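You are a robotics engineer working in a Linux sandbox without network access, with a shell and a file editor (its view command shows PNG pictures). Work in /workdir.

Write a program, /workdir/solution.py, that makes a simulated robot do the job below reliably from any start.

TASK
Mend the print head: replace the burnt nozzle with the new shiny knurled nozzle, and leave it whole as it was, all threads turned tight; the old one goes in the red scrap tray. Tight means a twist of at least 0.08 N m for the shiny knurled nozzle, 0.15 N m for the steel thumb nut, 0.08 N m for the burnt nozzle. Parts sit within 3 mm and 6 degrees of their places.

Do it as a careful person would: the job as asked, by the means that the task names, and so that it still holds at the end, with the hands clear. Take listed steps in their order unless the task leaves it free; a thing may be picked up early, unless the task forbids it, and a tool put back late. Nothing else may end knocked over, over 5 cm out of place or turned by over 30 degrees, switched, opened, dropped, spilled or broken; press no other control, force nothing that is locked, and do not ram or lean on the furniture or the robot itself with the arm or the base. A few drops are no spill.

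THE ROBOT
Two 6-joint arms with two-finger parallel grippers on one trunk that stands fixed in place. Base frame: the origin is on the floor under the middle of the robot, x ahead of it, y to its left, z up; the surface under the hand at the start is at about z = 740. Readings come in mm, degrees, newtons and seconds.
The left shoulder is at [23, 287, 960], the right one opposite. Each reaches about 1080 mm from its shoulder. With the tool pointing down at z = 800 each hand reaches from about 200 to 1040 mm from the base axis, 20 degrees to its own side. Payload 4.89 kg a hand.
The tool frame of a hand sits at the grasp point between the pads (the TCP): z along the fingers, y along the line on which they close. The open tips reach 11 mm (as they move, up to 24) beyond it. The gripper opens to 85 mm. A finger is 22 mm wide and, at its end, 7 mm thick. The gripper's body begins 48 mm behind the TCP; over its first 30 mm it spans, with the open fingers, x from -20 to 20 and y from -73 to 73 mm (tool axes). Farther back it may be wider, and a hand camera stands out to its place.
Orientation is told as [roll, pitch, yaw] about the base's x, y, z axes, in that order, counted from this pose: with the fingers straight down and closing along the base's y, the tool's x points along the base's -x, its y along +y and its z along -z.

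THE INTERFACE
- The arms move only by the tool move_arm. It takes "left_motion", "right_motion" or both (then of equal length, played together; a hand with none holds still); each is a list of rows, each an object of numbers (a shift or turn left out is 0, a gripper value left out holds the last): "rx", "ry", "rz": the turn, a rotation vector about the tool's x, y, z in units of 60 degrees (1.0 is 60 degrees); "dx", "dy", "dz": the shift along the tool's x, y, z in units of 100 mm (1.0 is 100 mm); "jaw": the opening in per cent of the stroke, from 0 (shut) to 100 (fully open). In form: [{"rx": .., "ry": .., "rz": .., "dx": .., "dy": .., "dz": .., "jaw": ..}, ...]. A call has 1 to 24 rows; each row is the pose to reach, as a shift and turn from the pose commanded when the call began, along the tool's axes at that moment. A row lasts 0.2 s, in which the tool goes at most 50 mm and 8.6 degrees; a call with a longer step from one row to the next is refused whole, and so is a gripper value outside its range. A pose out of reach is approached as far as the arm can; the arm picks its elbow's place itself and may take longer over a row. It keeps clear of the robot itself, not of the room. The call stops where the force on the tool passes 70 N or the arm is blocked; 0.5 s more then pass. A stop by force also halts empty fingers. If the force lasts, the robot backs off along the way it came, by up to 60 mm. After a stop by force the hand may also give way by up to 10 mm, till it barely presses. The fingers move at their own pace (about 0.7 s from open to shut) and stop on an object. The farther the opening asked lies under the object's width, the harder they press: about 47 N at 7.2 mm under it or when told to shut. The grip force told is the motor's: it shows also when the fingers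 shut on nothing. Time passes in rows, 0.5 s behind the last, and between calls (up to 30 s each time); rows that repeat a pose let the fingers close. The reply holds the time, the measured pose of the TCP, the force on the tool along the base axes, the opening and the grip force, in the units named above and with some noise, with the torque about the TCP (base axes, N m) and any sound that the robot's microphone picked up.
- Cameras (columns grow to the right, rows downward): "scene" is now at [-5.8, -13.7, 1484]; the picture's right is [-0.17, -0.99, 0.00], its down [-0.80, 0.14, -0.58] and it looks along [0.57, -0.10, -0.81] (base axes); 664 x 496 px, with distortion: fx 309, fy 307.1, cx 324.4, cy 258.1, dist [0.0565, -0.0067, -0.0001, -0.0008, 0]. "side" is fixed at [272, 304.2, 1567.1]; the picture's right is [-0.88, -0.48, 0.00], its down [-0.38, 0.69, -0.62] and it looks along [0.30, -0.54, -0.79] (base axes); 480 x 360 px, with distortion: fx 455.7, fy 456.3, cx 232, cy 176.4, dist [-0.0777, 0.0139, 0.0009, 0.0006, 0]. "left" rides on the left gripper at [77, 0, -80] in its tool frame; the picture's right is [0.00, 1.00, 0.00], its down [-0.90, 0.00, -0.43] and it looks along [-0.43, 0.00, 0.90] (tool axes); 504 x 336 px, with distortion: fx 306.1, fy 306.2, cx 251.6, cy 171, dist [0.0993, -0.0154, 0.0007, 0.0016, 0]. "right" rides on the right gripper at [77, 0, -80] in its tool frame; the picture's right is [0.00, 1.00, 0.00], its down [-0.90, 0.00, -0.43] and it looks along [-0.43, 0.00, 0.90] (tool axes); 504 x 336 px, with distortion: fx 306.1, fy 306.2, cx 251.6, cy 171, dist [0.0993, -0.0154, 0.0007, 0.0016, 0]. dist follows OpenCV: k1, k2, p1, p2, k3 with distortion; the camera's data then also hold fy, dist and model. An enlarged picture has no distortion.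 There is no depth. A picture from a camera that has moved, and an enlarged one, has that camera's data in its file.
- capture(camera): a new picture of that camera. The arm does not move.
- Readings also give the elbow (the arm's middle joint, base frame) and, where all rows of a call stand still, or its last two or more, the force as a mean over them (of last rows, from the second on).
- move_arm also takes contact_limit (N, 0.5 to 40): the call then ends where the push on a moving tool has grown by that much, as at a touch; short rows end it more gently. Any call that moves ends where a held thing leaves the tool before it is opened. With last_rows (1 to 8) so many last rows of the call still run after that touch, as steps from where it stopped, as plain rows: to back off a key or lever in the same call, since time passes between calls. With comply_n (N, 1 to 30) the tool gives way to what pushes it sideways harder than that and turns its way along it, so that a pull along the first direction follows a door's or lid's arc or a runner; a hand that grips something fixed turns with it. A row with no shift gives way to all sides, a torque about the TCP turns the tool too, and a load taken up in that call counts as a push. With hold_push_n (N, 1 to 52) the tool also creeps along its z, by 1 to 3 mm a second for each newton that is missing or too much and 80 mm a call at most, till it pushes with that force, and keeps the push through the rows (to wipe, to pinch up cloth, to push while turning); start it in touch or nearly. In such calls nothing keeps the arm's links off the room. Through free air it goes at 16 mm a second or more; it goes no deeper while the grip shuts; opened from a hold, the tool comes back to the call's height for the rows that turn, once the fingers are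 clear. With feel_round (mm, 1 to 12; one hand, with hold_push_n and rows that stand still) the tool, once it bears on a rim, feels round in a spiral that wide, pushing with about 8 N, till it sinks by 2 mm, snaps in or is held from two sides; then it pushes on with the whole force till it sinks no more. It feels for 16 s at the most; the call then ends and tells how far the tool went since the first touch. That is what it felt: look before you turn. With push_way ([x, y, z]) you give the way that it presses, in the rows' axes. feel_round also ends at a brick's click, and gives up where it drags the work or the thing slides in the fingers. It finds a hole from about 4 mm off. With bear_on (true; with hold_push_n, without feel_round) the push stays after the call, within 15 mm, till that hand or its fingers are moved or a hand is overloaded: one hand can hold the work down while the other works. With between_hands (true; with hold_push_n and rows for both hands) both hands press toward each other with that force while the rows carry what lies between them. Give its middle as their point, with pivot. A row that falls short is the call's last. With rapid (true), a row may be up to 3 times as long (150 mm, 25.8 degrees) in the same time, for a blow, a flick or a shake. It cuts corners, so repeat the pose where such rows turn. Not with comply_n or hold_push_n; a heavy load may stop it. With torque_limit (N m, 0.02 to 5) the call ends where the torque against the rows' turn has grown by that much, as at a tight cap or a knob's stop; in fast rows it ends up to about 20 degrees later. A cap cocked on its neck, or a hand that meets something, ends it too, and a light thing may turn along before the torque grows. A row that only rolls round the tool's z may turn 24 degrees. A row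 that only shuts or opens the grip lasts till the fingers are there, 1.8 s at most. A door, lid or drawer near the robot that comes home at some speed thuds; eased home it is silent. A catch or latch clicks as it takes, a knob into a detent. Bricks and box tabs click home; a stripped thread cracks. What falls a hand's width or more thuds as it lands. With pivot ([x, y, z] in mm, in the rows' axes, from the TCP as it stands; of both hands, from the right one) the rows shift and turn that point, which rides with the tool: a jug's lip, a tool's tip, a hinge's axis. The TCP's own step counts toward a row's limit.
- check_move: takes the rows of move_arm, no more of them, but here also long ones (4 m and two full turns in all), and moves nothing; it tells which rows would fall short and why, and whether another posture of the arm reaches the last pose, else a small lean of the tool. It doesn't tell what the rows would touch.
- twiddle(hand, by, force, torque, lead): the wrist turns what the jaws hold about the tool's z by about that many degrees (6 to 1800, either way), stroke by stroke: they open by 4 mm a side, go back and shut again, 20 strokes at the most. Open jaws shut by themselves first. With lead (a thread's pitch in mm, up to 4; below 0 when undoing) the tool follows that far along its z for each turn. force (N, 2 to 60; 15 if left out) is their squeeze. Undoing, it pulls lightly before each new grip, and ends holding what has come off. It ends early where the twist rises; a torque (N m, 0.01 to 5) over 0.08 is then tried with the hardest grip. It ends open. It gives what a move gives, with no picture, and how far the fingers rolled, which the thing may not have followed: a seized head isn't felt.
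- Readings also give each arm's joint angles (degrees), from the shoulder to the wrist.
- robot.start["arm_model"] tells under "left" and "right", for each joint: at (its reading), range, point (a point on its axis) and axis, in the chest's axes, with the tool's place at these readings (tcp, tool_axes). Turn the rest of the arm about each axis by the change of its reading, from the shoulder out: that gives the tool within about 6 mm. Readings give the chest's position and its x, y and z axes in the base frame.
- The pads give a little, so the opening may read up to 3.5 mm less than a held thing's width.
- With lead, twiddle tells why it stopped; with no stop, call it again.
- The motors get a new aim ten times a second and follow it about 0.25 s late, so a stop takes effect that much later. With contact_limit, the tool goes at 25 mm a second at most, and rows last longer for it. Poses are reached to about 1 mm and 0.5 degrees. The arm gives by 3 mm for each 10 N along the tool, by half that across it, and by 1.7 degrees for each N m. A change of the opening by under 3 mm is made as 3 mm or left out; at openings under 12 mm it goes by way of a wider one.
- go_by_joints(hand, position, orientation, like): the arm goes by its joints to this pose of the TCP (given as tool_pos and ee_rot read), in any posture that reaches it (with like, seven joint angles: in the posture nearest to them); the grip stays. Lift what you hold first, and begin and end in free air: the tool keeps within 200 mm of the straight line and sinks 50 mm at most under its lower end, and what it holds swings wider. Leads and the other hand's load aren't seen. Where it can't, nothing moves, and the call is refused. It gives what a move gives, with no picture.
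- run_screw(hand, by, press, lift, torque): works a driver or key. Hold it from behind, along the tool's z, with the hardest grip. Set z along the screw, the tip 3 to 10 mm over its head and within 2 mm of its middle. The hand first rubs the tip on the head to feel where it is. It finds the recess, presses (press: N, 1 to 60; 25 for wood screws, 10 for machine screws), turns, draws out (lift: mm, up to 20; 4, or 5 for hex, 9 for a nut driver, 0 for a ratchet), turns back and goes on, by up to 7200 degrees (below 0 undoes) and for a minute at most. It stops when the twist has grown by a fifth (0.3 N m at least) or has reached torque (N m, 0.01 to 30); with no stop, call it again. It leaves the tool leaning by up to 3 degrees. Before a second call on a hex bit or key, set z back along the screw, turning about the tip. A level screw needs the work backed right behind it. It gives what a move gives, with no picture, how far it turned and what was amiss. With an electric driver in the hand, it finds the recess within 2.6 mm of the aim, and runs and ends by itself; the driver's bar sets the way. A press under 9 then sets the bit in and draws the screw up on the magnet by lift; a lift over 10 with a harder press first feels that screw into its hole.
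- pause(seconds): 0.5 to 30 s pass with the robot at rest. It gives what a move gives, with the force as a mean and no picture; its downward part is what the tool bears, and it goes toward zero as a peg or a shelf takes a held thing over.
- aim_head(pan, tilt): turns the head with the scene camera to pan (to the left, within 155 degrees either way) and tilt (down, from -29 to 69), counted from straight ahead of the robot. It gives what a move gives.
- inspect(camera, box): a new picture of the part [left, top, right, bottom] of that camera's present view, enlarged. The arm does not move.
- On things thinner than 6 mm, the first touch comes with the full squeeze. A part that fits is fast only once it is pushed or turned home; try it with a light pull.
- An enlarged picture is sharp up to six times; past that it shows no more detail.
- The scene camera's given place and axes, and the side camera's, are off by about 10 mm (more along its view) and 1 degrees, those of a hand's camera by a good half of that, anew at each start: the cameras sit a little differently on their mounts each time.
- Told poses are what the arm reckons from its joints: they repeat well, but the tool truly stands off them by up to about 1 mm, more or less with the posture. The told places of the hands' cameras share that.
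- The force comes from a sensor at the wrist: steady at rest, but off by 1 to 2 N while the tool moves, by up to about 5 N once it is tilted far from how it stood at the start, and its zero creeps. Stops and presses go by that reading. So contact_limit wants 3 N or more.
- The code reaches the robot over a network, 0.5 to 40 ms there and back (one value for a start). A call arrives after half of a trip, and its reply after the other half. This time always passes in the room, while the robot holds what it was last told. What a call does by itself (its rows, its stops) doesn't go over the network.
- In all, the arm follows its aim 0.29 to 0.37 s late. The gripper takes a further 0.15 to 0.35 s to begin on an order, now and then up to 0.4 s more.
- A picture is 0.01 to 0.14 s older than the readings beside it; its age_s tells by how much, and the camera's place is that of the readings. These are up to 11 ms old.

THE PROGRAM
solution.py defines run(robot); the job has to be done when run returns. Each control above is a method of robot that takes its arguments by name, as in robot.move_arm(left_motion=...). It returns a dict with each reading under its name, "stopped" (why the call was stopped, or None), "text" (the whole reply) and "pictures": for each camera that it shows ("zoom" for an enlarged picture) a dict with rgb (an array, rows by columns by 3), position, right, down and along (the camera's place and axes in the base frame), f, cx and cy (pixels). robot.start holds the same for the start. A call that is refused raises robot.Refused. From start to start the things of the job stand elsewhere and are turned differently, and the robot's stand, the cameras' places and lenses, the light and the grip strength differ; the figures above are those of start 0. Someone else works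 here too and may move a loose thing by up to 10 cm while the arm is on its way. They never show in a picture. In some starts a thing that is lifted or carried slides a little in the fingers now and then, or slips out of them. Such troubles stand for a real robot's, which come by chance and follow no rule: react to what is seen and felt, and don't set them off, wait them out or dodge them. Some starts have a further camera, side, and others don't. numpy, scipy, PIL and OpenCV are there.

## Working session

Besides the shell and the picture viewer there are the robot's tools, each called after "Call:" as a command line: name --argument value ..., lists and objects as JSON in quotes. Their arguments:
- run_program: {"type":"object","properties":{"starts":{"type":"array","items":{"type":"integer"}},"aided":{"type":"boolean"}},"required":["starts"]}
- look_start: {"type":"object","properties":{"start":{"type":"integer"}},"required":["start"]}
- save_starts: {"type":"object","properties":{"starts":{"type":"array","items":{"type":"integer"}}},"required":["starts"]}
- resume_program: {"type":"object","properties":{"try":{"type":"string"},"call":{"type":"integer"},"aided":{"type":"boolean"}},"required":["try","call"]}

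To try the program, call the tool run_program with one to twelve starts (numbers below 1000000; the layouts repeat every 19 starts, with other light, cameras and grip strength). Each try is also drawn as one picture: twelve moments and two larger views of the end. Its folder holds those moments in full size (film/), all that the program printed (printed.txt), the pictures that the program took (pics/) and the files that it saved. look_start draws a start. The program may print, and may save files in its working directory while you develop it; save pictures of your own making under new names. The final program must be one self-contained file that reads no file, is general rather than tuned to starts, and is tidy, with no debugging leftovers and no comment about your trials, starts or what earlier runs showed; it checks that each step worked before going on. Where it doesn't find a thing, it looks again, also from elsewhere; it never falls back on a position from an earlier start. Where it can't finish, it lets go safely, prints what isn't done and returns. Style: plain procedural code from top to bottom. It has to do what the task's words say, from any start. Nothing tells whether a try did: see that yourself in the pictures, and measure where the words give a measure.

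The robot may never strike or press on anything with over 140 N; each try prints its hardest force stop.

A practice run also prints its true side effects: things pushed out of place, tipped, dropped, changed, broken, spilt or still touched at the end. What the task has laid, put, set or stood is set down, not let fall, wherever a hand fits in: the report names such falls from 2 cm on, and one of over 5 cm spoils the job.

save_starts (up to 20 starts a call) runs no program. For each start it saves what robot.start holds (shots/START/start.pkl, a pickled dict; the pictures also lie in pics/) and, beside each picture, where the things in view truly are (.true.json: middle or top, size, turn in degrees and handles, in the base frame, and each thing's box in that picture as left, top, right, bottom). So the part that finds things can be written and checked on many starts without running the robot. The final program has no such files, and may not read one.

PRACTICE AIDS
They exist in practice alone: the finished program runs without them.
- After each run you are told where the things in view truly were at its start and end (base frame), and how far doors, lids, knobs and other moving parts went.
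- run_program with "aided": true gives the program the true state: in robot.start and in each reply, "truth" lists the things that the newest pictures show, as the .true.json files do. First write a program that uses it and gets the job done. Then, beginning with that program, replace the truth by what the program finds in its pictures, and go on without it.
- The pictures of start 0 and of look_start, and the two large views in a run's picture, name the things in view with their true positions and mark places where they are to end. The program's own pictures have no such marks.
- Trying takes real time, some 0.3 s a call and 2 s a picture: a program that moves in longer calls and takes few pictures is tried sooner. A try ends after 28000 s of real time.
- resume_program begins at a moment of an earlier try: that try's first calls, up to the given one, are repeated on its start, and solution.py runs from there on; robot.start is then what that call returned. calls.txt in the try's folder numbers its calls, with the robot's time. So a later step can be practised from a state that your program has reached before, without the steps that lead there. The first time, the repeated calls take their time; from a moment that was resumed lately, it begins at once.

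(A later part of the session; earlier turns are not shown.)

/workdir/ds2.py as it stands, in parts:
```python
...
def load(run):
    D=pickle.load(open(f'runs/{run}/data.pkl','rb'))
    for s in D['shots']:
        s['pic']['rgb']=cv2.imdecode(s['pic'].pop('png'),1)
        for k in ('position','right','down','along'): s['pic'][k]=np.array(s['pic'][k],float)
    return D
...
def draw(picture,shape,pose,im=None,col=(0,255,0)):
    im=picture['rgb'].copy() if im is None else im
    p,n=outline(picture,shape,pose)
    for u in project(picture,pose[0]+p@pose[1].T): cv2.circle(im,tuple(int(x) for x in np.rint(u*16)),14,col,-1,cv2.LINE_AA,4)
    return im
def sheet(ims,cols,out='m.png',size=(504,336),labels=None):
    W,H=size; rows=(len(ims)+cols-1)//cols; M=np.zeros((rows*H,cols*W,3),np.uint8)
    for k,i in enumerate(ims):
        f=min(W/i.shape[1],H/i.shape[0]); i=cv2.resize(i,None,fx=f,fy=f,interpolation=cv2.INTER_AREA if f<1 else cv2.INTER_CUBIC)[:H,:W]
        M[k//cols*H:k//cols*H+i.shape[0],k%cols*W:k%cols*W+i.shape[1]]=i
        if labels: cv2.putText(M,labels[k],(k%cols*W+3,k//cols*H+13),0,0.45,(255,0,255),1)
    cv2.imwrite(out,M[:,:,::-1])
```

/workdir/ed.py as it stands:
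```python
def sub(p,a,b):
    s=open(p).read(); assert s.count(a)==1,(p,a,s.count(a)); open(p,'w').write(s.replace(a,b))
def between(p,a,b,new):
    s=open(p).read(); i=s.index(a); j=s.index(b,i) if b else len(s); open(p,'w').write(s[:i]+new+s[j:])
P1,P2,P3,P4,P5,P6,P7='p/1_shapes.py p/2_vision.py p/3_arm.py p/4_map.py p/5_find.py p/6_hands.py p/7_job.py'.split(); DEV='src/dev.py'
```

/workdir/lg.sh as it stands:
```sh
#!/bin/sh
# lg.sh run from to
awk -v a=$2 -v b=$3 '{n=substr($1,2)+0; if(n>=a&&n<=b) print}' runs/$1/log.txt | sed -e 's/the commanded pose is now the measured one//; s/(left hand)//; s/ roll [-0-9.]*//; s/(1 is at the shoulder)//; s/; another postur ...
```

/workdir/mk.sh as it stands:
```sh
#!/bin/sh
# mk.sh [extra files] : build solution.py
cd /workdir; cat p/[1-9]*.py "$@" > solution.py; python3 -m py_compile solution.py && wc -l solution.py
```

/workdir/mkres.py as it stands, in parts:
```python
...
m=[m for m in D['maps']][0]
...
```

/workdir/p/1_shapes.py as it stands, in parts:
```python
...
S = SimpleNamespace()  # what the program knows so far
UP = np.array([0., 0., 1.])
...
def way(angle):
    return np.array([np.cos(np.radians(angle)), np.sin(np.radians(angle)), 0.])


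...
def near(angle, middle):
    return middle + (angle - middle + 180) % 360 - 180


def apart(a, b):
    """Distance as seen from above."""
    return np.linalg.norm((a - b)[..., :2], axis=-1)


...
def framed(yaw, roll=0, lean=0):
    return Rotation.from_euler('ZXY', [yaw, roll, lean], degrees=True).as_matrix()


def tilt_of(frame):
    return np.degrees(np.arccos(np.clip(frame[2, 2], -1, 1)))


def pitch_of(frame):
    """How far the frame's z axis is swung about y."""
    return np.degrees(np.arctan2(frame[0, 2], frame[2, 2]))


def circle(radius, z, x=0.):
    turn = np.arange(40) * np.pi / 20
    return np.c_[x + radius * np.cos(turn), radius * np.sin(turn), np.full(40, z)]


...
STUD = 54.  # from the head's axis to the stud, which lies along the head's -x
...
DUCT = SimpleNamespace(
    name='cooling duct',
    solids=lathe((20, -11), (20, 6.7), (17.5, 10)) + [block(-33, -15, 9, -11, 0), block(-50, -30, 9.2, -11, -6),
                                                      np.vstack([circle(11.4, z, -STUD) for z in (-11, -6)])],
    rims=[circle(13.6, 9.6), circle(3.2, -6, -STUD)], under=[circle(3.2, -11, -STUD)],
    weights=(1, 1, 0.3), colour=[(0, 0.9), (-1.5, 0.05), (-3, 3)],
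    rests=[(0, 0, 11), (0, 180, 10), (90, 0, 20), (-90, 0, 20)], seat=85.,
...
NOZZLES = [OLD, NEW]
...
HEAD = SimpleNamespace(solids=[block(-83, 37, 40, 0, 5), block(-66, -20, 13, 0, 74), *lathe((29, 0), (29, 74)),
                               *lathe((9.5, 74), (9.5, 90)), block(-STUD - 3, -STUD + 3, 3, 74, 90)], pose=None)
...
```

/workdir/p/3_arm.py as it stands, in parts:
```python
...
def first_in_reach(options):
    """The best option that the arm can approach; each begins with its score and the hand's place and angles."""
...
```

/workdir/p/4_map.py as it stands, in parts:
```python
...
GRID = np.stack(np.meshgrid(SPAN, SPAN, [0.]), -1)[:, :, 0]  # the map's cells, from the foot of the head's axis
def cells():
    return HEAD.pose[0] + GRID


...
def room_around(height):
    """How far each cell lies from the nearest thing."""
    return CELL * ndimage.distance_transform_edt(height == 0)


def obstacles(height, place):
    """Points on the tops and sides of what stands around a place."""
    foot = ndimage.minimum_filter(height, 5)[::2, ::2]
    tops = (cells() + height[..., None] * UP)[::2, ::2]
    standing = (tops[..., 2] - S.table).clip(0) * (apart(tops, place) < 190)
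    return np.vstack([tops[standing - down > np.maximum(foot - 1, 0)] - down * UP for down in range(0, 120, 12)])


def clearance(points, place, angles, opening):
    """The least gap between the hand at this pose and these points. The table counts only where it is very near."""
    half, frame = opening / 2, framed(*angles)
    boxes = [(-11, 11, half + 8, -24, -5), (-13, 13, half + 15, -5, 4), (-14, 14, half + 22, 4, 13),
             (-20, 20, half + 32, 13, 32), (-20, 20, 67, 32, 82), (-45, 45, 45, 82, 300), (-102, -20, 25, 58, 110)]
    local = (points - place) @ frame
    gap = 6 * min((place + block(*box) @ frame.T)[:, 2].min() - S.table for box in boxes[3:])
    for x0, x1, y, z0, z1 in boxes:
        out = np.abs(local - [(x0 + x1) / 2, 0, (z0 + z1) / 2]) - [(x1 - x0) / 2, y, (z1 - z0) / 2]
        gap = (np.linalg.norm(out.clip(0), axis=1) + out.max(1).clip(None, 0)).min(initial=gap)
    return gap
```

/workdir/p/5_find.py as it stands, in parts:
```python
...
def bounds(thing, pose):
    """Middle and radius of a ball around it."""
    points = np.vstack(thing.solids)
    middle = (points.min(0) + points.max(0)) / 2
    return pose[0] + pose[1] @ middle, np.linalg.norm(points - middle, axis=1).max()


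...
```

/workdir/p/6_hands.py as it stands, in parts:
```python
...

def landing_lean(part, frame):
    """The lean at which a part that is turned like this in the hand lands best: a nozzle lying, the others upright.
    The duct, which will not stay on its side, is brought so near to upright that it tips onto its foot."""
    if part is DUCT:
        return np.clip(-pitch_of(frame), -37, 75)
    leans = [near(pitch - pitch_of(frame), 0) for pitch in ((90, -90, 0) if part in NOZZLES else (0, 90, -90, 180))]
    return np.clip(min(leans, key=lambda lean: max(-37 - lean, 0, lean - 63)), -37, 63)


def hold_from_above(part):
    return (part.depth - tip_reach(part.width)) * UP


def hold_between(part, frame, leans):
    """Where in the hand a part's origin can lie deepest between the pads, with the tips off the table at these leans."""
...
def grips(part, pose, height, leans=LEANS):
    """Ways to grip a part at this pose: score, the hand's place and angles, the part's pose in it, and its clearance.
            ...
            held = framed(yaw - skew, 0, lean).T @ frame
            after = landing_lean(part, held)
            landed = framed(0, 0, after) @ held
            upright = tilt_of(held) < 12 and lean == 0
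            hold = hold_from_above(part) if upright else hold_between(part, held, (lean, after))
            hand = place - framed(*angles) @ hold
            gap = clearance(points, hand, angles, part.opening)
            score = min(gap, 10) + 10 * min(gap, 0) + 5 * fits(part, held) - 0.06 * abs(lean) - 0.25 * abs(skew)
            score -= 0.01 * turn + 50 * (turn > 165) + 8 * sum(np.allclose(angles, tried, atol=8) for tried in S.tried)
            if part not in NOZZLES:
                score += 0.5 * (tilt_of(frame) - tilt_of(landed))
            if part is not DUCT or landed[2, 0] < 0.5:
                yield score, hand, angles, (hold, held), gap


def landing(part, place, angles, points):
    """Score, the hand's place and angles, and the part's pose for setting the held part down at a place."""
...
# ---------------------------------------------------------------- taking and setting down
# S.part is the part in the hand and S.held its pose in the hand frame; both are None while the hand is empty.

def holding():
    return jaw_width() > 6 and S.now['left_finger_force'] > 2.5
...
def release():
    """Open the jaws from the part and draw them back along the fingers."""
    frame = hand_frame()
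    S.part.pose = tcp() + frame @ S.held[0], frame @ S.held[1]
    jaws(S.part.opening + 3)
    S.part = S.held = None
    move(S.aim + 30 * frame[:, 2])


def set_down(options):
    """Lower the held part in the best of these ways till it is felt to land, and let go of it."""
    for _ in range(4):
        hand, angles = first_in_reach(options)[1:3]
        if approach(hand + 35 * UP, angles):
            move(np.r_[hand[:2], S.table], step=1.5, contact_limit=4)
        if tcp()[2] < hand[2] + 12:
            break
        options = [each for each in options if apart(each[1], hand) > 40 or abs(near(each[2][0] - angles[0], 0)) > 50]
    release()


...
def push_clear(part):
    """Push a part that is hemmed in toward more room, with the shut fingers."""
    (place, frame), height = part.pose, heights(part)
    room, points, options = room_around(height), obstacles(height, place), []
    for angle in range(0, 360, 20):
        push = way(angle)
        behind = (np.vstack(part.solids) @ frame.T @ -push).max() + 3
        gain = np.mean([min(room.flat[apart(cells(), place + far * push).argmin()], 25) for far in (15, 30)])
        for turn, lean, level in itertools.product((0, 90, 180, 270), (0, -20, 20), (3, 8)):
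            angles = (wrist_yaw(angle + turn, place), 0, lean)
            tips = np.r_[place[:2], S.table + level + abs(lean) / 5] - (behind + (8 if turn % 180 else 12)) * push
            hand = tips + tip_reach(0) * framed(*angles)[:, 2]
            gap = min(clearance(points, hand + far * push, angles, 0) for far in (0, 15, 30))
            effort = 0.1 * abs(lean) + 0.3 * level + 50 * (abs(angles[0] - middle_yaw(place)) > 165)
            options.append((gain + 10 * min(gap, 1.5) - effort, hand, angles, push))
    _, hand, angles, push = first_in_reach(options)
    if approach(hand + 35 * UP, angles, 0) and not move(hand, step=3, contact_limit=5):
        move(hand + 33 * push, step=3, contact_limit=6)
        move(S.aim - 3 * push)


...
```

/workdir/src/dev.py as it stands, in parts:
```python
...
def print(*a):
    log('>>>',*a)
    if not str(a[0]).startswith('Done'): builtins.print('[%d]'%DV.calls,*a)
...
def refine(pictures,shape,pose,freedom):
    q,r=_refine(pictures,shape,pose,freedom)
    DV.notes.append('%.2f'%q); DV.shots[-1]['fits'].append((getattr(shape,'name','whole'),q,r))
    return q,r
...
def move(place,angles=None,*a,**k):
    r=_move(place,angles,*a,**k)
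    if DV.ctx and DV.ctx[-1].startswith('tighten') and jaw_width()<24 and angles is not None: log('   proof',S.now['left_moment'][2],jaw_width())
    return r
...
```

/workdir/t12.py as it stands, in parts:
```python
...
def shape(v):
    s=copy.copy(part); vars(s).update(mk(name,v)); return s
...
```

View /workdir/m.png

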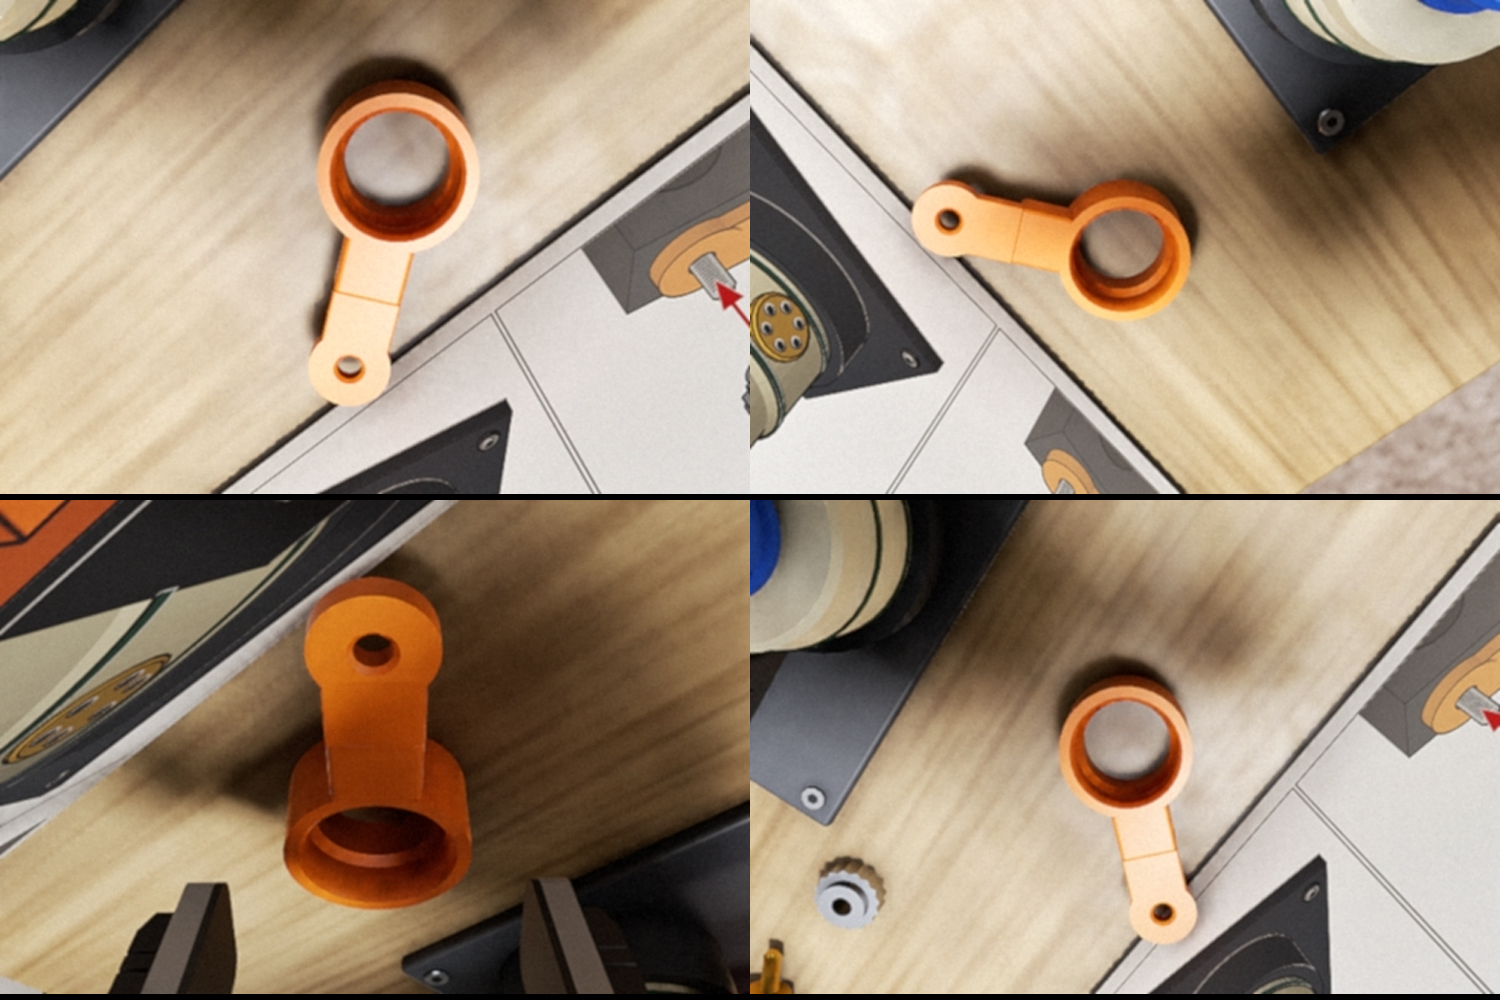

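```bash
cd /workdir && cat > t32.py <<'E'
from ds2 import *
D=load('029_start32')
s0=D['shots'][0]; 
sh=[s for s in D['shots'] if 'examine' in s['tag']]
pairs=[(sh[i],sh[i+1]) for i in range(0,len(sh)-1,2)]
print([(a['call'],b['call']) for a,b in pairs])
def pic(s):
    return s['pic']
S.mount_error=sh[0]['err']
D0=load('025_start32'); s0=D0['shots'][0]
S.mount={k:s0['pic'][k]@s0['R'] for k in('right','down','along')}; S.mount['position']=(s0['pic']['position']-s0['tcp'])@s0['R']
def pic(s):
    p={**s['pic'],**{k:s['R']@v for k,v in S.mount.items()}}; p['position']=p['position']+s['tcp']; return p
for r in (0,15.5,16,16.5,17):
  DUCT.under=[circle(3.2,-11,-STUD)]+([circle(r,-11)] if r else [])
  out=[]
  for a,b in pairs[:5]:
    n,q,p=max(b['fits'],key=lambda f:f[1])
    q,p=refine([pic(a),pic(b)],DUCT,p,[2,2,2,3,3,6]); q,p=refine([pic(a),pic(b)],DUCT,p,[2,2,2,3,3,6])
    out.append('%.2f %s'%(q,(bounds(DUCT,p)[0]-b['truth']['cooling duct']['centre']).round(1)))
  print(r,out)
DUCT.under=[circle(3.2,-11,-STUD),circle(16.5,-11)]
a,b=pairs[0]; n,q,p=max(b['fits'],key=lambda f:f[1]);q,p=refine([pic(a),pic(b)],DUCT,p,[2,2,2,3,3,6])
sheet([draw(pic(x),DUCT,p) for x in (a,b)],2,size=(900,600))
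E
timeout 300 python3 t32.py
```

```text
[(12, 14), (25, 27), (38, 40), (51, 53), (67, 69), (80, 82), (93, 95), (106, 108)]
0 ['0.37 [-0.2 -1.4  1.2]', '0.39 [-0.6 -1.6  1.5]', '0.39 [-0.9 -1.2  0.9]', '0.37 [-0.2 -1.2  0.6]', '0.38 [-0.6 -1.2  1.2]']
15.5 ['0.37 [-0.3 -1.4  2.1]', '0.37 [-0.7 -1.5  1.8]', '0.34 [-0.8 -1.2  1.2]', '0.34 [-0.1 -1.2  0.8]', '0.35 [-0.5 -1.2  1.3]']
16 ['0.40 [-0.2 -1.5  1.3]', '0.43 [-0.5 -1.7  1.7]', '0.42 [-0.9 -1.2  1.3]', '0.40 [-0.2 -1.2  0.9]', '0.41 [-0.4 -1.3  1.4]']
16.5 ['0.43 [-0.1 -1.5  0.4]', '0.44 [-0.5 -1.7  1.2]', '0.44 [-0.8 -1.2  0.9]', '0.42 [-0.2 -1.3  0.5]', '0.44 [-0.5 -1.3  0.9]']
17 ['0.37 [-0.2 -1.5  0.3]', '0.37 [-0.7 -1.7  1. ]', '0.37 [-1.  -1.3  0.5]', '0.38 [-0.4 -1.4  0.1]', '0.37 [-0.6 -1.4  0.6]']
```

View /workdir/m.png

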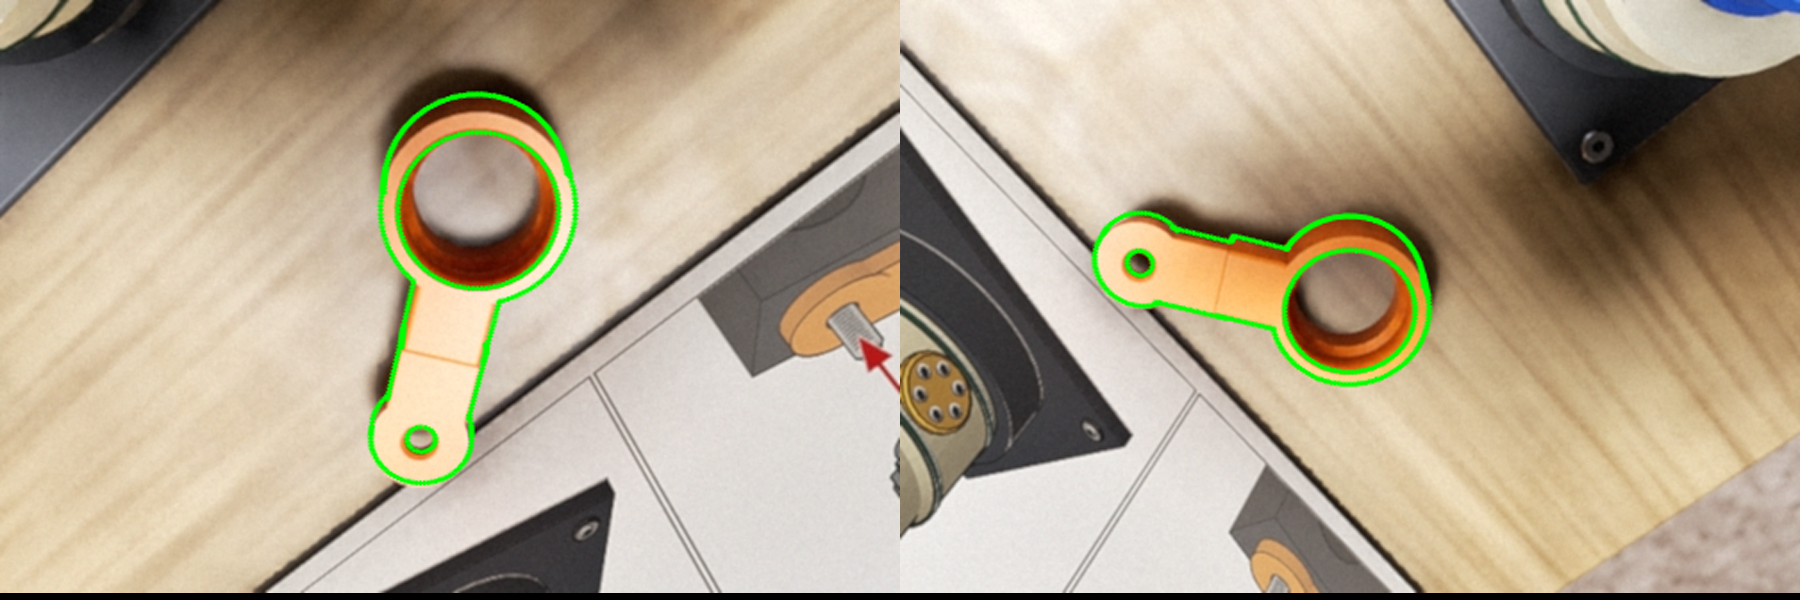

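```bash
cd /workdir && cp -r p p_bak29 && python3 - <<'E'
from ed import *
sub(P1,"under=[circle(3.2, -11, -STUD)],\n    weights=(1, 1, 0.3), colour=[(0, 0.9), (-1.5","under=[circle(16.3, -11), circle(3.9, -11, -STUD)],\n    weights=(1, 1, 0.3), colour=[(0, 0.9), (-1.5")
between(P6,'def landing_lean','def hold_from_above','''def landing_lean(part, frame):
    """The lean at which a part that is turned like this in the hand lands best: a nozzle lying, the others upright.
    An overturned duct is brought so near to upright that it tips onto its foot, or else is left as it is."""
    pitches = (90, -90, 0) if part in NOZZLES else (180,) if part is DUCT else (0, 90, -90, 180)
    if part is DUCT:
        lean = np.clip(-pitch_of(frame), -37, 75)
        tab_down, _, upright = (framed(0, 0, lean) @ frame)[2]
        if tab_down < 0.5 and upright > 0.25:
            return lean
    leans = [near(pitch - pitch_of(frame), 0) for pitch in pitches]
    return np.clip(min(leans, key=lambda lean: max(-37 - lean, 0, lean - 63)), -37, 63)


''')
sub(P6,'''            if part not in NOZZLES:
                score += 0.5 * (tilt_of(frame) - tilt_of(landed))
            if part is not DUCT or landed[2, 0] < 0.5:
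                yield score, hand, angles, (hold, held), gap
''','''            if part not in NOZZLES and gap > 0:
                score += 0.5 * (tilt_of(frame) - tilt_of(landed))
            yield score, hand, angles, (hold, held), gap
''')
sub(P6,'''    room, points, options = room_around(height), obstacles(height, place), []
''','''    room, points, body, options = room_around(height), obstacles(height, place), np.vstack(part.solids) @ frame.T, []
''')
sub(P6,"behind = (np.vstack(part.solids) @ frame.T @ -push).max() + 3","behind = (body[np.abs(body @ way(angle + 90)) < 16] @ -push).max() + 3")
E
python3 mkres.py 025_start32 108 get:DUCT
```

```text
1379 solution.py ['thumb nut', 'cooling duct']
```

Call:
resume_program --try "025_start32" --call 108 --aided true

```text
start 32: the program ran to its end; ended at 942 s after 261 calls; force stops 0; side effects: none; picture: runs/030_start32/film.png
truly, at the start (base frame, mm): cooling duct middle [515.0, 140.0, 824.0], turned -90.0 degrees; shiny knurled nozzle middle [570.0, 14.0, 747.0], turned 111.0 degrees; silicone sock middle [515.0, 163.0, 831.0], turned -90.0 degrees; steel thumb nut middle [515.0, 109.0, 826.0], turned -90.0 degrees; burnt nozzle middle [515.0, 163.0, 831.0], turned -90.0 degrees; red scrap tray top [417.0, 147.0, 744.0], turned -152.0 degrees; ring gear middle [560.0, -90.0, 746.0], turned -90.0 degrees; sun gear middle [442.0, -80.0, 776.0], turned -90.0 degrees; print head leaflet middle [760.0, 83.0, 873.0], turned -91.0 degrees; hand crank middle [440.0, -177.0, 757.0], turned -94.0 degrees; planet gear middle [373.0, -45.0, 751.0], turned -90.0 degrees; planet gear middle [373.0, -120.0, 751.0], turned -79.0 degrees; nozzle stand middle [400.0, 55.0, 752.0], turned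 -90.0 degrees; gearbox base middle [555.0, -276.0, 769.0], turned -90.0 degrees; planet gear middle [373.0, -195.0, 751.0], turned -68.0 degrees; scrap tray middle [417.0, 147.0, 752.0], turned -152.0 degrees
truly, at the end (base frame, mm): cooling duct middle [605.0, 130.0, 750.0], turned 90.0 degrees; shiny knurled nozzle middle [570.0, 14.0, 747.0], turned 111.0 degrees; silicone sock middle [515.0, 163.0, 831.0], turned -90.0 degrees; steel thumb nut middle [575.0, 64.0, 747.0], turned -12.0 degrees; burnt nozzle middle [515.0, 163.0, 831.0], turned -90.0 degrees; red scrap tray top [417.0, 147.0, 744.0], turned -152.0 degrees; print head leaflet middle [760.0, 83.0, 873.0], turned -91.0 degrees; scrap tray middle [417.0, 147.0, 752.0], turned -152.0 degrees; nozzle stand middle [400.0, 55.0, 752.0], turned -90.0 degrees; ring gear middle [560.0, -90.0, 746.0], turned -90.0 degrees; sun gear middle [442.0, -80.0, 776.0], turned -90.0 degrees; planet gear middle [373.0, -45.0, 751.0], turned -90.0 degrees; brass thumb nut middle [445.0, -475.0, 748.0], turned 90.0 degrees; skate bearing middle [370.0, -433.0, 755.0], turned -90.0 degrees; bearing stand middle [370.0, -460.0, 748.0], turned -90.0 degrees; brass thumb nut middle [445.0, -415.0, 748.0], turned 90.0 degrees
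[133] get DUCT no good grip on the cooling duct was found
[259] get DUCT no good grip on the cooling duct was found
```

```bash
cd /workdir && ./lg.sh 030_start32 0 135 210
```

```text
[10 393] survey [0.09 -0.17 5.34]
[14 405] examine:duct [119. 10. 0.] -> [106.02 27.86 11.19] tilt 177.5 az 158 yaw 125.8 q[0.19 0.45] err [0.01 -1.54 0.85] tt 180
[15 405] first_in_reach score -3.7 hand [102.87 32.22 25.86] angles [125.87 0. 35. ] [4. 0. -15.1] pitch 142.9 yaw -0.1 gap 0.3
[19 418] still_there:duct True q[0.53] err [-0.44 -1.08 0.85] tt 180
[24 425] pick_up:duct [4.02 -0. -15.5 ] pitch 142.9 yaw -0.1 w 39.9 q[] err [0.24 0.8 0.17] tt 180
[28 429] check_hold True [4.03 0.01 -16.9 ] pitch 143.3 yaw -0.2 w 39.9 gf 50 q[0.55 0.55] err [-0.67 0.52 -0.83] tt 145
[29 429] first_in_reach score 57.1 hand [89.99 -60.88 25.95] angles [270. 0. 36.75] 
[35 452] move_arm stopped in row 4 : touch F [-1.6, -0.5, 1.6] M -0.09 w 39.9 z 766.4
[35 452] release duct low 0.4 at [89.97 -54.1 -74.54]
[44 473] examine:duct [90. -31. 0.] -> [90.39 -54.48 11.46] tilt 179.1 az 95 yaw -90.0 q[0.33 0.47] err [0.07 -0.79 2.32] tt 180
[45 473] first_in_reach score 7.8 hand [90.39 -57.48 25.56] angles [90.02 0. 0. ] [3. 0. -14.1] pitch 179.1 yaw 180.0 gap 9.3
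[49 483] still_there:duct True q[0.47] err [-0.32 -1.81 2.32] tt 180
[54 491] pick_up:duct [3.1 0. -14.04] pitch 179.1 yaw 180.0 w 39.9 q[] err [-1.86 0.7 1.91] tt 180
[58 494] check_hold True [3.1 0. -14.04] pitch 178.6 yaw 178.8 w 39.9 gf 49 q[0.44 0.43] err [-2.48 0.66 2.02] tt 179
[59 494] first_in_reach score 81.9 hand [90. -58.76 24.26] angles [90. 0. 1.37] 
[64 511] move_arm stopped in row 5 : touch F [0.6, -0.8, 0.2] M 0.0 w 39.9 z 766.1
[64 511] release duct low 1.8 at [89.86 -55.72 -73. ]
[73 531] examine:duct [90. -33. 2.] -> [89.67 -54.84 11.06] tilt 178.7 az -101 yaw -90.2 q[0.32 0.48] err [-0.56 -1.13 1.05] tt 180
[74 531] first_in_reach score 8.4 hand [89.66 -57.84 25.16] angles [89.79 0. 0. ] [3. 0. -14.1] pitch -178.7 yaw -180.0 gap 10.0
[79 548] still_there:duct True q[0.51] err [-0.55 -2.33 1.05] tt 180
[84 557] pick_up:duct [2.96 -0. -13.84] pitch -178.7 yaw -180.0 w 39.9 q[] err [-2.63 0.85 0.35] tt 180
[88 560] check_hold True [2.96 -0. -13.84] pitch 178.4 yaw 177.7 w 39.9 gf 50 q[0.44 0.44] err [-2.7 -0.28 1.65] tt 180
[89 560] first_in_reach score 81.4 hand [90. -58.57 24. ] angles [90. 0. 1.61] 
[94 577] move_arm stopped in row 5 : touch F [0.1, -0.5, 0.6] M 0.0 w 39.9 z 765.6
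[94 577] release duct low 1.6 at [90.2 -55.6 -73.31]
[103 598] examine:duct [91. -33. 2.] -> [90.14 -54.65 10.93] tilt 178.7 az -95 yaw -91.0 q[0.35 0.49] err [-0.79 -0.95 0.89] tt 180
[104 598] first_in_reach score 8.1 hand [90.09 -57.65 25.03] angles [89.03 0. 0. ] [3. 0. -14.1] pitch -178.7 yaw -180.0 gap 9.8
[109 615] still_there:duct True q[0.51] err [-0.78 -1.52 0.89] tt 180
[114 623] pick_up:duct [2.49 -0. -13.97] pitch -178.7 yaw -180.0 w 39.9 q[] err [-1.83 1.18 0.2 ] tt 180
[118 626] check_hold True [2.49 -0. -13.97] pitch 178.3 yaw 177.9 w 39.9 gf 49 q[0.44 0.44] err [-1.81 -0.25 1.61] tt 179
[119 626] first_in_reach score 80.8 hand [90. -58.07 24.08] angles [90. 0. 1.74] 
[124 643] move_arm stopped in row 5 : touch F [0.8, -0.2, 1.0] M -0.01 w 39.9 z 765.4
[124 643] release duct low 1.3 at [90.14 -56. -73.64]
[133 664] examine:duct [91. -33. 1.] -> [90.07 -55.21 10.86] tilt 178.6 az -97 yaw -90.5 q[0.33 0.49] err [-1.04 -0.51 0.79] tt 180
[133 664] >>> get DUCT no good grip on the duct was found
```

```bash
cd /workdir && cat > t33.py <<'E'
from ds2 import *
HEAD.pose=(np.array([515.,163,740]),framed(90)); S.tried=[]
h=np.zeros(GRID.shape[:2]); h[0,0]=1; h[170,170]=50
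for yaw in (-90,90):
  pose=(HEAD.pose[0]+[120,-54,10],framed(yaw,0,180))
  for g in grips(DUCT,pose,h):
    held=g[3][1]; a=landing_lean(DUCT,held); L=framed(0,0,a)@held
    print('%.1f'%g[0],np.array(g[2]),g[3][0],'gap %.1f'%g[4],'after %.0f'%a,L[2])
E
timeout 100 python3 t33.py
```

```text
9.3 [-90.   0.   0.] [  3.    0.  -14.1] gap 61.7 after 0 [-0.  0. -1.]
8.1 [-90.   0. -20.] [ -4.    0.  -15.1] gap 57.0 after -20 [-0. -0. -1.]
8.1 [-90.   0.  20.] [  4.    0.  -15.1] gap 72.3 after 20 [-0.  0. -1.]
7.2 [-90.   0. -35.] [ -4.25   0.   -15.85] gap 53.3 after -35 [-0.  0. -1.]
7.2 [-90.   0.  35.] [  4.75   0.   -15.85] gap 79.1 after 35 [-0. -0. -1.]
6.3 [-90.   0.  50.] [  4.75   0.   -15.85] gap 85.7 after 50 [-0. -0. -1.]
5.7 [-90.   0.  60.] [  4.5   0.  -15.6] gap 65.3 after 60 [-0.  0. -1.]
8.9 [90.  0.  0.] [  3.    0.  -14.1] gap 64.9 after 0 [-0.  0. -1.]
7.7 [ 90.   0. -20.] [ -4.    0.  -15.1] gap 72.3 after -20 [-0.  0. -1.]
7.7 [90.  0. 20.] [  4.    0.  -15.1] gap 57.0 after 20 [ 0. -0. -1.]
61.8 [ 90.   0. -35.] [ -4.25   0.   -15.85] gap 79.3 after 75 [-0.94 -0.    0.34]
6.8 [90.  0. 35.] [  4.75   0.   -15.85] gap 53.3 after 35 [-0.  0. -1.]
5.9 [90.  0. 50.] [  4.75   0.   -15.85] gap 53.0 after 50 [-0.  0. -1.]
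5.3 [90.  0. 60.] [  4.5   0.  -15.6] gap 53.0 after 60 [-0. -0. -1.]
8.9 [90.  0.  0.] [  3.    0.  -14.1] gap 64.9 after 0 [-0.  0. -1.]
7.7 [ 90.   0. -20.] [ -4.    0.  -15.1] gap 72.3 after -20 [-0.  0. -1.]
7.7 [90.  0. 20.] [  4.    0.  -15.1] gap 57.0 after 20 [-0. -0. -1.]
6.8 [ 90.   0. -35.] [ -4.25   0.   -15.85] gap 79.3 after -35 [-0. -0. -1.]
6.8 [90.  0. 35.] [  4.75   0.   -15.85] gap 53.3 after 35 [-0.  0. -1.]
5.9 [90.  0. 50.] [  4.75   0.   -15.85] gap 53.0 after 50 [-0.  0. -1.]
5.3 [90.  0. 60.] [  4.5   0.  -15.6] gap 53.0 after 60 [-0. -0. -1.]
9.3 [-90.   0.   0.] [  3.    0.  -14.1] gap 61.7 after 0 [-0.  0. -1.]
8.1 [-90.   0. -20.] [ -4.    0.  -15.1] gap 57.0 after -20 [-0. -0. -1.]
8.1 [-90.   0.  20.] [  4.    0.  -15.1] gap 72.3 after 20 [ 0.  0. -1.]
62.2 [-90.   0. -35.] [ -4.25   0.   -15.85] gap 53.3 after 75 [-0.94  0.    0.34]
7.2 [-90.   0.  35.] [  4.75   0.   -15.85] gap 79.1 after 35 [-0. -0. -1.]
6.3 [-90.   0.  50.] [  4.75   0.   -15.85] gap 85.7 after 50 [-0. -0. -1.]
5.7 [-90.   0.  60.] [  4.5   0.  -15.6] gap 65.3 after 60 [-0.  0. -1.]
```

```bash
cd /workdir && python3 - <<'E'
from ed import *
between(P6,'def landing_lean','def hold_from_above','''def landing_lean(part, frame):
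    """The lean at which a part that is turned like this in the hand lands best: a nozzle lying, the others upright.
    An overturned duct is raised, tab up, till it tips onto its side or its foot, or else is left as it is."""
    if part is DUCT:
        lean = np.clip(-pitch_of(frame), -37, 75)
        tab_down, _, upright = (framed(0, 0, lean) @ frame)[2]
        if tab_down < 0.5 and upright > -0.29:
            return lean
    pitches = (90, -90, 0) if part in NOZZLES else (180,) if part is DUCT else (0, 90, -90, 180)
    leans = [near(pitch - pitch_of(frame), 0) for pitch in pitches]
    return np.clip(min(leans, key=lambda lean: max(-37 - lean, 0, lean - 63)), -37, 63)


''')
E
python3 mkres.py 025_start32 108 get:DUCT
```

```text
1379 solution.py ['thumb nut', 'cooling duct']
```

Call:
resume_program --try "025_start32" --call 108 --aided true

```text
start 32: the program ran to its end; ended at 1140 s after 313 calls; force stops 0; side effects: ph duct is still touched; picture: runs/031_start32/film.png
truly, at the start (base frame, mm): cooling duct middle [515.0, 140.0, 824.0], turned -90.0 degrees; shiny knurled nozzle middle [570.0, 14.0, 747.0], turned 111.0 degrees; silicone sock middle [515.0, 163.0, 831.0], turned -90.0 degrees; steel thumb nut middle [515.0, 109.0, 826.0], turned -90.0 degrees; burnt nozzle middle [515.0, 163.0, 831.0], turned -90.0 degrees; red scrap tray top [417.0, 147.0, 744.0], turned -152.0 degrees; ring gear middle [560.0, -90.0, 746.0], turned -90.0 degrees; sun gear middle [442.0, -80.0, 776.0], turned -90.0 degrees; print head leaflet middle [760.0, 83.0, 873.0], turned -91.0 degrees; hand crank middle [440.0, -177.0, 757.0], turned -94.0 degrees; planet gear middle [373.0, -45.0, 751.0], turned -90.0 degrees; planet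 gear middle [373.0, -120.0, 751.0], turned -79.0 degrees; nozzle stand middle [400.0, 55.0, 752.0], turned -90.0 degrees; gearbox base middle [555.0, -276.0, 769.0], turned -90.0 degrees; planet gear middle [373.0, -195.0, 751.0], turned -68.0 degrees; scrap tray middle [417.0, 147.0, 752.0], turned -152.0 degrees
truly, at the end (base frame, mm): cooling duct middle [603.0, 198.0, 856.0], turned 144.0 degrees; shiny knurled nozzle middle [570.0, 14.0, 747.0], turned 111.0 degrees; silicone sock middle [515.0, 163.0, 831.0], turned -90.0 degrees; steel thumb nut middle [575.0, 64.0, 747.0], turned -12.0 degrees; burnt nozzle middle [515.0, 163.0, 831.0], turned -90.0 degrees; red scrap tray top [417.0, 147.0, 744.0], turned -152.0 degrees; scrap tray middle [417.0, 147.0, 752.0], turned -152.0 degrees; print head leaflet middle [789.0, 83.0, 873.0], turned -95.0 degrees; nozzle stand middle [400.0, 55.0, 752.0], turned -90.0 degrees; ring gear middle [560.0, -90.0, 746.0], turned -90.0 degrees; sun gear middle [442.0, -80.0, 776.0], turned -90.0 degrees; planet gear middle [373.0, -45.0, 751.0], turned -90.0 degrees; brass thumb nut middle [445.0, -475.0, 748.0], turned 90.0 degrees; skate bearing middle [370.0, -433.0, 755.0], turned -90.0 degrees; bearing stand middle [370.0, -460.0, 748.0], turned -90.0 degrees; brass thumb nut middle [445.0, -415.0, 748.0], turned 90.0 degrees
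[91] get DUCT stopped in row 11 (left hand): the arm was blocked; the commanded pose is now the measured one
[99] While letting go: stopped in row 1 (left hand): the arm was blocked; the commanded pose is now the measured one.
[107] While letting go: stopped in row 2 (left hand): the arm was blocked; the commanded pose is now the measured one.
[115] While letting go: stopped in row 2 (left hand): the arm was blocked (hand on something outside); the commanded pose is now the measured one.
[123] While letting go: stopped in row 3 (left hand): the arm was blocked; the commanded pose is now the measured one.
[282] get DUCT the cooling duct is not in sight
[289] While letting go: stopped in row 1 (left hand): the arm was blocked (forearm on something outside); the commanded pose is now the measured one.
[297] While letting go: stopped in row 1 (left hand): the arm was blocked (forearm on something outside); the commanded pose is now the measured one.
[305] While letting go: stopped in row 1 (left hand): the arm was blocked (forearm on something outside); the commanded pose is now the measured one.
[313] While letting go: stopped in row 1 (left hand): the arm was blocked (forearm on something outside); the commanded pose is now the measured one.
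```

```bash
cd /workdir && ./lg.sh 031_start32 0 135 210
```

```text
[10 393] survey [0.09 -0.17 5.34]
[14 405] examine:duct [119. 10. 0.] -> [105.91 27.84 11.3 ] tilt 177.4 az 157 yaw 126.0 q[0.23 0.45] err [-0.05 -1.52 0.91] tt 180
[15 405] first_in_reach score -3.7 hand [102.74 32.19 25.96] angles [126.06 0. 35. ] [4. 0. -15.1] pitch 142.8 yaw -0.1 gap 0.4
[19 418] still_there:duct True q[0.53] err [-0.55 -0.96 0.91] tt 180
[24 426] pick_up:duct [3.69 -0. -14.63] pitch 142.8 yaw -0.1 w 39.9 q[] err [-0.28 0.76 0.67] tt 180
[28 430] check_hold True [3.68 0.01 -16.48] pitch 143.0 yaw -0.1 w 39.9 gf 50 q[0.56 0.56] err [-0.38 0.82 -0.85] tt 145
[29 430] first_in_reach score 122.9 hand [89.99 -60.96 25.41] angles [270. 0. 36.95] 
[35 452] move_arm stopped in row 5 : touch F [-1.3, -0.8, 1.9] M -0.06 w 39.9 z 765.5
[35 452] release duct low 0.0 at [89.73 -53.68 -74.9 ]
[44 472] examine:duct [90. -31. 0.] -> [90.02 -54.18 11.35] tilt 179.8 az 129 yaw -89.8 q[0.33 0.47] err [-0.38 -0.49 1.93] tt 180
[45 472] first_in_reach score 41.9 hand [90.01 -51.18 25.45] angles [-89.77 0. 0. ] [3. 0. -14.1] pitch -179.8 yaw -0.0 gap 5.2
[50 486] still_there:duct True q[0.46] err [-0.72 0.06 1.93] tt 180
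[55 494] pick_up:duct [3.44 0. -14.35] pitch -179.8 yaw -0.0 w 39.9 q[] err [0.64 -0.58 1.43] tt 180
[59 498] check_hold True [3.44 0. -14.35] pitch 179.2 yaw -1.6 w 39.9 gf 49 q[0.45 0.47] err [0.34 -0.53 1.74] tt 180
[60 498] first_in_reach score 176.4 hand [76.76 76. 24.43] angles [0. 0. 0.79] 
[65 515] move_arm stopped in row 4 : touch F [0.9, -0.1, 0.5] M 0.0 w 39.9 z 766.0
[65 515] release duct low 1.5 at [80.33 75.94 -73.4 ]
[73 530] examine:duct [58. 77. 1.] -> [80.55 75.86 10.69] tilt 179.8 az -23 yaw -2.4 q[0.25 0.44 0.14] err [-0.45 -1.18 1.13] tt 180
[74 530] first_in_reach score 55.6 hand [79.14 75.92 26.25] angles [-2.43 0. -20. ] [-4. 0. -15.1] pitch -160.2 yaw 0.0 gap 9.5
[79 544] still_there:duct True q[0.48] err [-0.93 -1.09 1.13] tt 180
[84 552] pick_up:duct [-4.27 -0. -14.52] pitch -160.2 yaw 0.0 w 39.9 q[] err [-0.47 -0.92 1.59] tt 180
[88 556] check_hold True [-4.27 -0. -14.52] pitch -160.2 yaw -0.4 w 39.9 gf 50 q[0.46 0.42] err [-0.68 -0.55 1.45] tt 161
[89 556] first_in_reach score -8.0 hand [-38.87 86. 20.49] angles [0. 0. 75.] 
[91 563] move_arm the left wrist leant on something, up to 69 N | stops so far: 1 | stopped in row 11 : the arm was blocked; F [-3.0, -0.8, 2.0] M -0.2 w 39.9 z 848.7
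[91 563] >>> get DUCT stopped in row 11 : the arm was blocked; 
[92 564] move_arm stops so far: 1 F [-3.0, -0.7, 1.2] M -0.21 w 39.9 z 899.3
[93 567] move_arm stops so far: 1 F [0.4, -0.8, 0.0] M 0.0 w 39.9 z 899.7
[94 568] move_arm stops so far: 1 F [0.4, -0.8, 0.2] M 0.0 w 39.9 z 899.6
[95 568] check_hold True [-4.27 -0. -14.52] pitch -160.2 yaw -0.4 w 39.9 gf 50 q[0.45 0.44] err [-1.15 -0.12 1.18] tt 160
[96 568] first_in_reach score -2.3 hand [-38.87 86. 20.48] angles [0. 0. 75.] 
[97 572] move_arm stops so far: 1 F [0.1, -0.5, -0.2] M -0.02 w 39.9 z 899.6
[98 575] move_arm the left wrist leant on something, up to 21 N | stops so far: 1 F [-3.7, -0.4, 1.7] M -0.18 w 39.9 z 845.4
[99 576] move_arm the left wrist leant on something, up to 22 N | stops so far: 2 | stopped in row 1 : the arm was blocked; F [-3.3, -0.4, 1.7] M -0.16 w 39.9 z 840.1
[99 576] >>> While letting go: stopped in row 1 : the arm was blocked; .
[100 577] move_arm stops so far: 2 F [-3.1, -0.4, 1.1] M -0.17 w 39.9 z 890.2
[101 580] move_arm stops so far: 2 F [0.7, 0.1, -0.3] M 0.01 w 39.9 z 900.3
[102 581] move_arm stops so far: 2 F [0.7, 0.2, -0.2] M 0.0 w 39.9 z 900.2
[103 581] check_hold True [-4.27 -0. -14.52] pitch -160.2 yaw -0.4 w 39.9 gf 50 q[0.45 0.44] err [-0.33 -0.31 1.73] tt 161
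[104 581] first_in_reach score -2.2 hand [-38.87 86. 20.48] angles [0. 0. 75.] 
[105 584] move_arm stops so far: 2 F [0.6, -0.2, -0.1] M 0.0 w 39.9 z 900.2
[106 587] move_arm stops so far: 2 F [-3.5, -0.3, 1.9] M -0.12 w 39.9 z 845.0
[107 589] move_arm the left wrist leant on something, up to 19 N | stops so far: 3 | stopped in row 2 : the arm was blocked; F [-3.6, 0.1, 2.6] M -0.09 w 39.9 z 825.2
[107 589] >>> While letting go: stopped in row 2 : the arm was blocked; .
[108 590] move_arm stops so far: 3 F [-3.0, -0.8, 1.4] M -0.19 w 39.9 z 875.6
[109 593] move_arm stops so far: 3 F [0.6, -0.2, 0.0] M -0.03 w 39.9 z 900.0
[110 594] move_arm stops so far: 3 F [0.7, -0.5, -0.2] M -0.03 w 39.9 z 899.9
[111 594] check_hold True [-4.27 -0. -14.52] pitch -160.3 yaw -0.4 w 39.9 gf 50 q[0.45 0.44] err [-0.17 -0.66 1.52] tt 160
[112 594] first_in_reach score -2.4 hand [-38.87 86. 20.48] angles [0. 0. 75.] 
[113 598] move_arm stops so far: 3 F [0.4, -0.5, -0.4] M -0.02 w 39.9 z 899.7
[114 601] move_arm stops so far: 3 F [-3.3, -0.5, 2.0] M -0.16 w 39.9 z 845.4
[115 602] move_arm the left wrist leant on something, up to 24 N | stops so far: 4 | stopped in row 2 : the arm was blocked (hand on something outside); F [-3.1, -0.6, 1.9] M -0.17 w 39.9 z 818.0
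[115 602] >>> While letting go: stopped in row 2 : the arm was blocked (hand on something outside); .
[116 604] move_arm stops so far: 4 F [-3.6, -0.5, 1.5] M -0.18 w 39.9 z 868.4
[117 606] move_arm stops so far: 4 F [0.8, -0.6, 0.0] M 0.0 w 39.9 z 900.5
[118 608] move_arm stops so far: 4 F [0.8, -0.3, 0.0] M -0.02 w 39.9 z 899.2
[119 608] check_hold True [-4.27 -0. -14.52] pitch -160.2 yaw -0.4 w 39.9 gf 49 q[0.46 0.45] err [-1.25 -0.18 0.78] tt 160
[120 608] first_in_reach score -2.0 hand [-38.87 86. 20.48] angles [0. 0. 75.] 
[121 611] move_arm stops so far: 4 F [0.8, -0.5, -0.2] M -0.02 w 39.9 z 900.3
[122 614] move_arm stops so far: 4 F [-3.8, -0.2, 1.5] M -0.12 w 39.9 z 845.6
[123 617] move_arm the left wrist leant on something, up to 33 N | stops so far: 5 | stopped in row 3 : the arm was blocked; F [-3.2, -0.4, 2.1] M -0.15 w 39.9 z 802.6
[123 617] >>> While letting go: stopped in row 3 : the arm was blocked; .
[124 618] move_arm stops so far: 5 F [-3.2, -0.3, 1.6] M -0.17 w 39.9 z 852.9
[125 621] move_arm stops so far: 5 F [1.0, -0.5, -0.3] M -0.02 w 39.9 z 900.8
[126 624] move_arm stops so far: 5 F [0.0, 0.0, -0.2] M -0.03 w 39.9 z 916.1
[128 630] move_arm stops so far: 5 F [1.1, -0.2, 0.0] M 0.0 w 39.9 z 915.8
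[129 630] examine:duct [57. 77. 1.] -> None q[0.06 0.05] 
[130 634] move_arm stops so far: 5 F [0.7, -0.2, -0.1] M -0.01 w 39.9 z 915.8
[131 636] move_arm stops so far: 5 F [0.7, -0.1, -0.3] M -0.01 w 39.9 z 1040.2
[133 639] move_arm stops so far: 5 F [1.1, -0.1, -0.3] M -0.02 w 39.9 z 1039.7
[134 640] move_arm stops so far: 5 F [0.8, -0.2, -0.2] M -0.01 w 39.9 z 1039.5
```

```bash
cd /workdir && python3 - <<'E'
from ed import *
between(P6,'def landing_lean','def hold_from_above','''def landing_lean(part, frame):
    """The lean at which a part that is turned like this in the hand lands best: a nozzle lying, the others upright.
    An overturned duct is raised, tab up, till it tips onto its side."""
    on_side = (103 * np.sign(frame[1, 1]),) if part is DUCT else (90, -90)
    pitches = (*on_side, 0) if part in NOZZLES else (0, *on_side, 180)
    leans = [near(pitch - pitch_of(frame), 0) for pitch in pitches]
    return np.clip(min(leans, key=lambda lean: max(-37 - lean, 0, lean - 63)), -37, 63)


def times_tried(angles, within):
    return sum(np.allclose(near(np.subtract(angles, tried), 0), 0, atol=within) for tried in S.tried)


''')
sub(P6,"8 * sum(np.allclose(angles, tried, atol=8) for tried in S.tried)","8 * times_tried(angles, 8)")
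sub(P6,'''        hand, angles = first_in_reach(options)[1:3]
''','''        _, hand, angles = first_in_reach([(each[0] - 60 * times_tried(each[2], 40), *each[1:]) for each in options])
        S.tried.append(angles)
''')
sub(P6,'''        options = [each for each in options if apart(each[1], hand) > 40 or abs(near(each[2][0] - angles[0], 0)) > 50]
''','')
sub(P6,'''    S.part = S.held = None
    move(S.aim + 30''','''    S.part, S.held, S.tried = None, None, []
    move(S.aim + 30''')
sub(P6,'''# S.part is the part in the hand and S.held its pose in the hand frame; both are None while the hand is empty.
''','''# S.part is the part in the hand and S.held its pose in the hand frame; both are None while the hand is empty.
# S.tried holds the hand's angles in the attempts at the present grip or landing.
''')
between(P4,'def obstacles','def clearance','''def obstacles(height, place):
    """Points on the tops and sides of what stands around a place, closer together near it."""
    foot = ndimage.minimum_filter(height, 5)[::2, ::2]
    tops = (cells() + height[..., None] * UP)[::2, ::2]
    chosen = apart(tops, place) < 150
    chosen[::4, ::4] = True
    standing = (tops[..., 2] - S.table).clip(0) * chosen
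    return np.vstack([tops[standing - down > np.maximum(foot - 1, 0)] - down * UP for down in range(0, 120, 12)])


''')
sub(P4,"(-45, 45, 45, 82, 300), (-102","(-45, 45, 45, 82, 380), (-102")
E
grep -n "arm_model" -r start0 2>/dev/null | head -2; python3 - <<'E'
import pickle,numpy as np,glob
f=sorted(glob.glob('/workdir/shots/*/start.pkl'))[0]
s=pickle.load(open(f,'rb')); m=s['arm_model']['left']
print(m.keys() if isinstance(m,dict) else type(m))
for j in m['joints']: print(j)
print(m['tcp'],m['tool_axes'])
E
python3 mkres.py 025_start32 108 get:DUCT
```

```text
dict_keys(['at', 'range', 'point', 'axis', 'slides', 'tcp', 'tool_axes'])
1382 solution.py ['thumb nut', 'cooling duct']Traceback (most recent call last):
  File "<stdin>", line 5, in <module>
KeyError: 'joints'
```

```bash
cd /workdir && python3 - <<'E'
import pickle,numpy as np,glob
f=sorted(glob.glob('/workdir/shots/*/start.pkl'))[0]
s=pickle.load(open(f,'rb')); m=s['arm_model']['left']
for k in m: print(k,m[k])
E
```

```text
at [15.42, 12.92, 0.01, 79.68, 92.65, 90.0, 15.42]
range [[-170.0, 170.0], [-95.0, 112.0], [0.0, 0.0], [2.0, 164.0], [-66.0, 273.0], [-170.0, 170.0], [-175.0, 175.0]]
point [[60.0, 420.0, 0.0], [23.3, 287.0, 0.0], [23.3, 287.0, 0.0], [149.8, 388.0, 414.2], [527.3, 283.8, 396.4], [493.5, 161.4, 396.4], [589.9, 134.8, 296.5]]
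axis [[0.0, 0.0, -1.0], [0.2659, 0.964, 0.0], [0.0, 0.0, 0.0], [0.2659, 0.964, 0.0], [-0.2659, -0.964, 0.0], [0.964, -0.2659, 0.0007], [-0.0007, 0.0003, 1.0]]
slides [False, False, False, False, False, False, False]
tcp [590.0, 134.8, 154.4]
tool_axes [[-1.0, 0.0001, -0.0007], [0.0001, 1.0, -0.0003], [0.0007, -0.0003, -1.0]]
```

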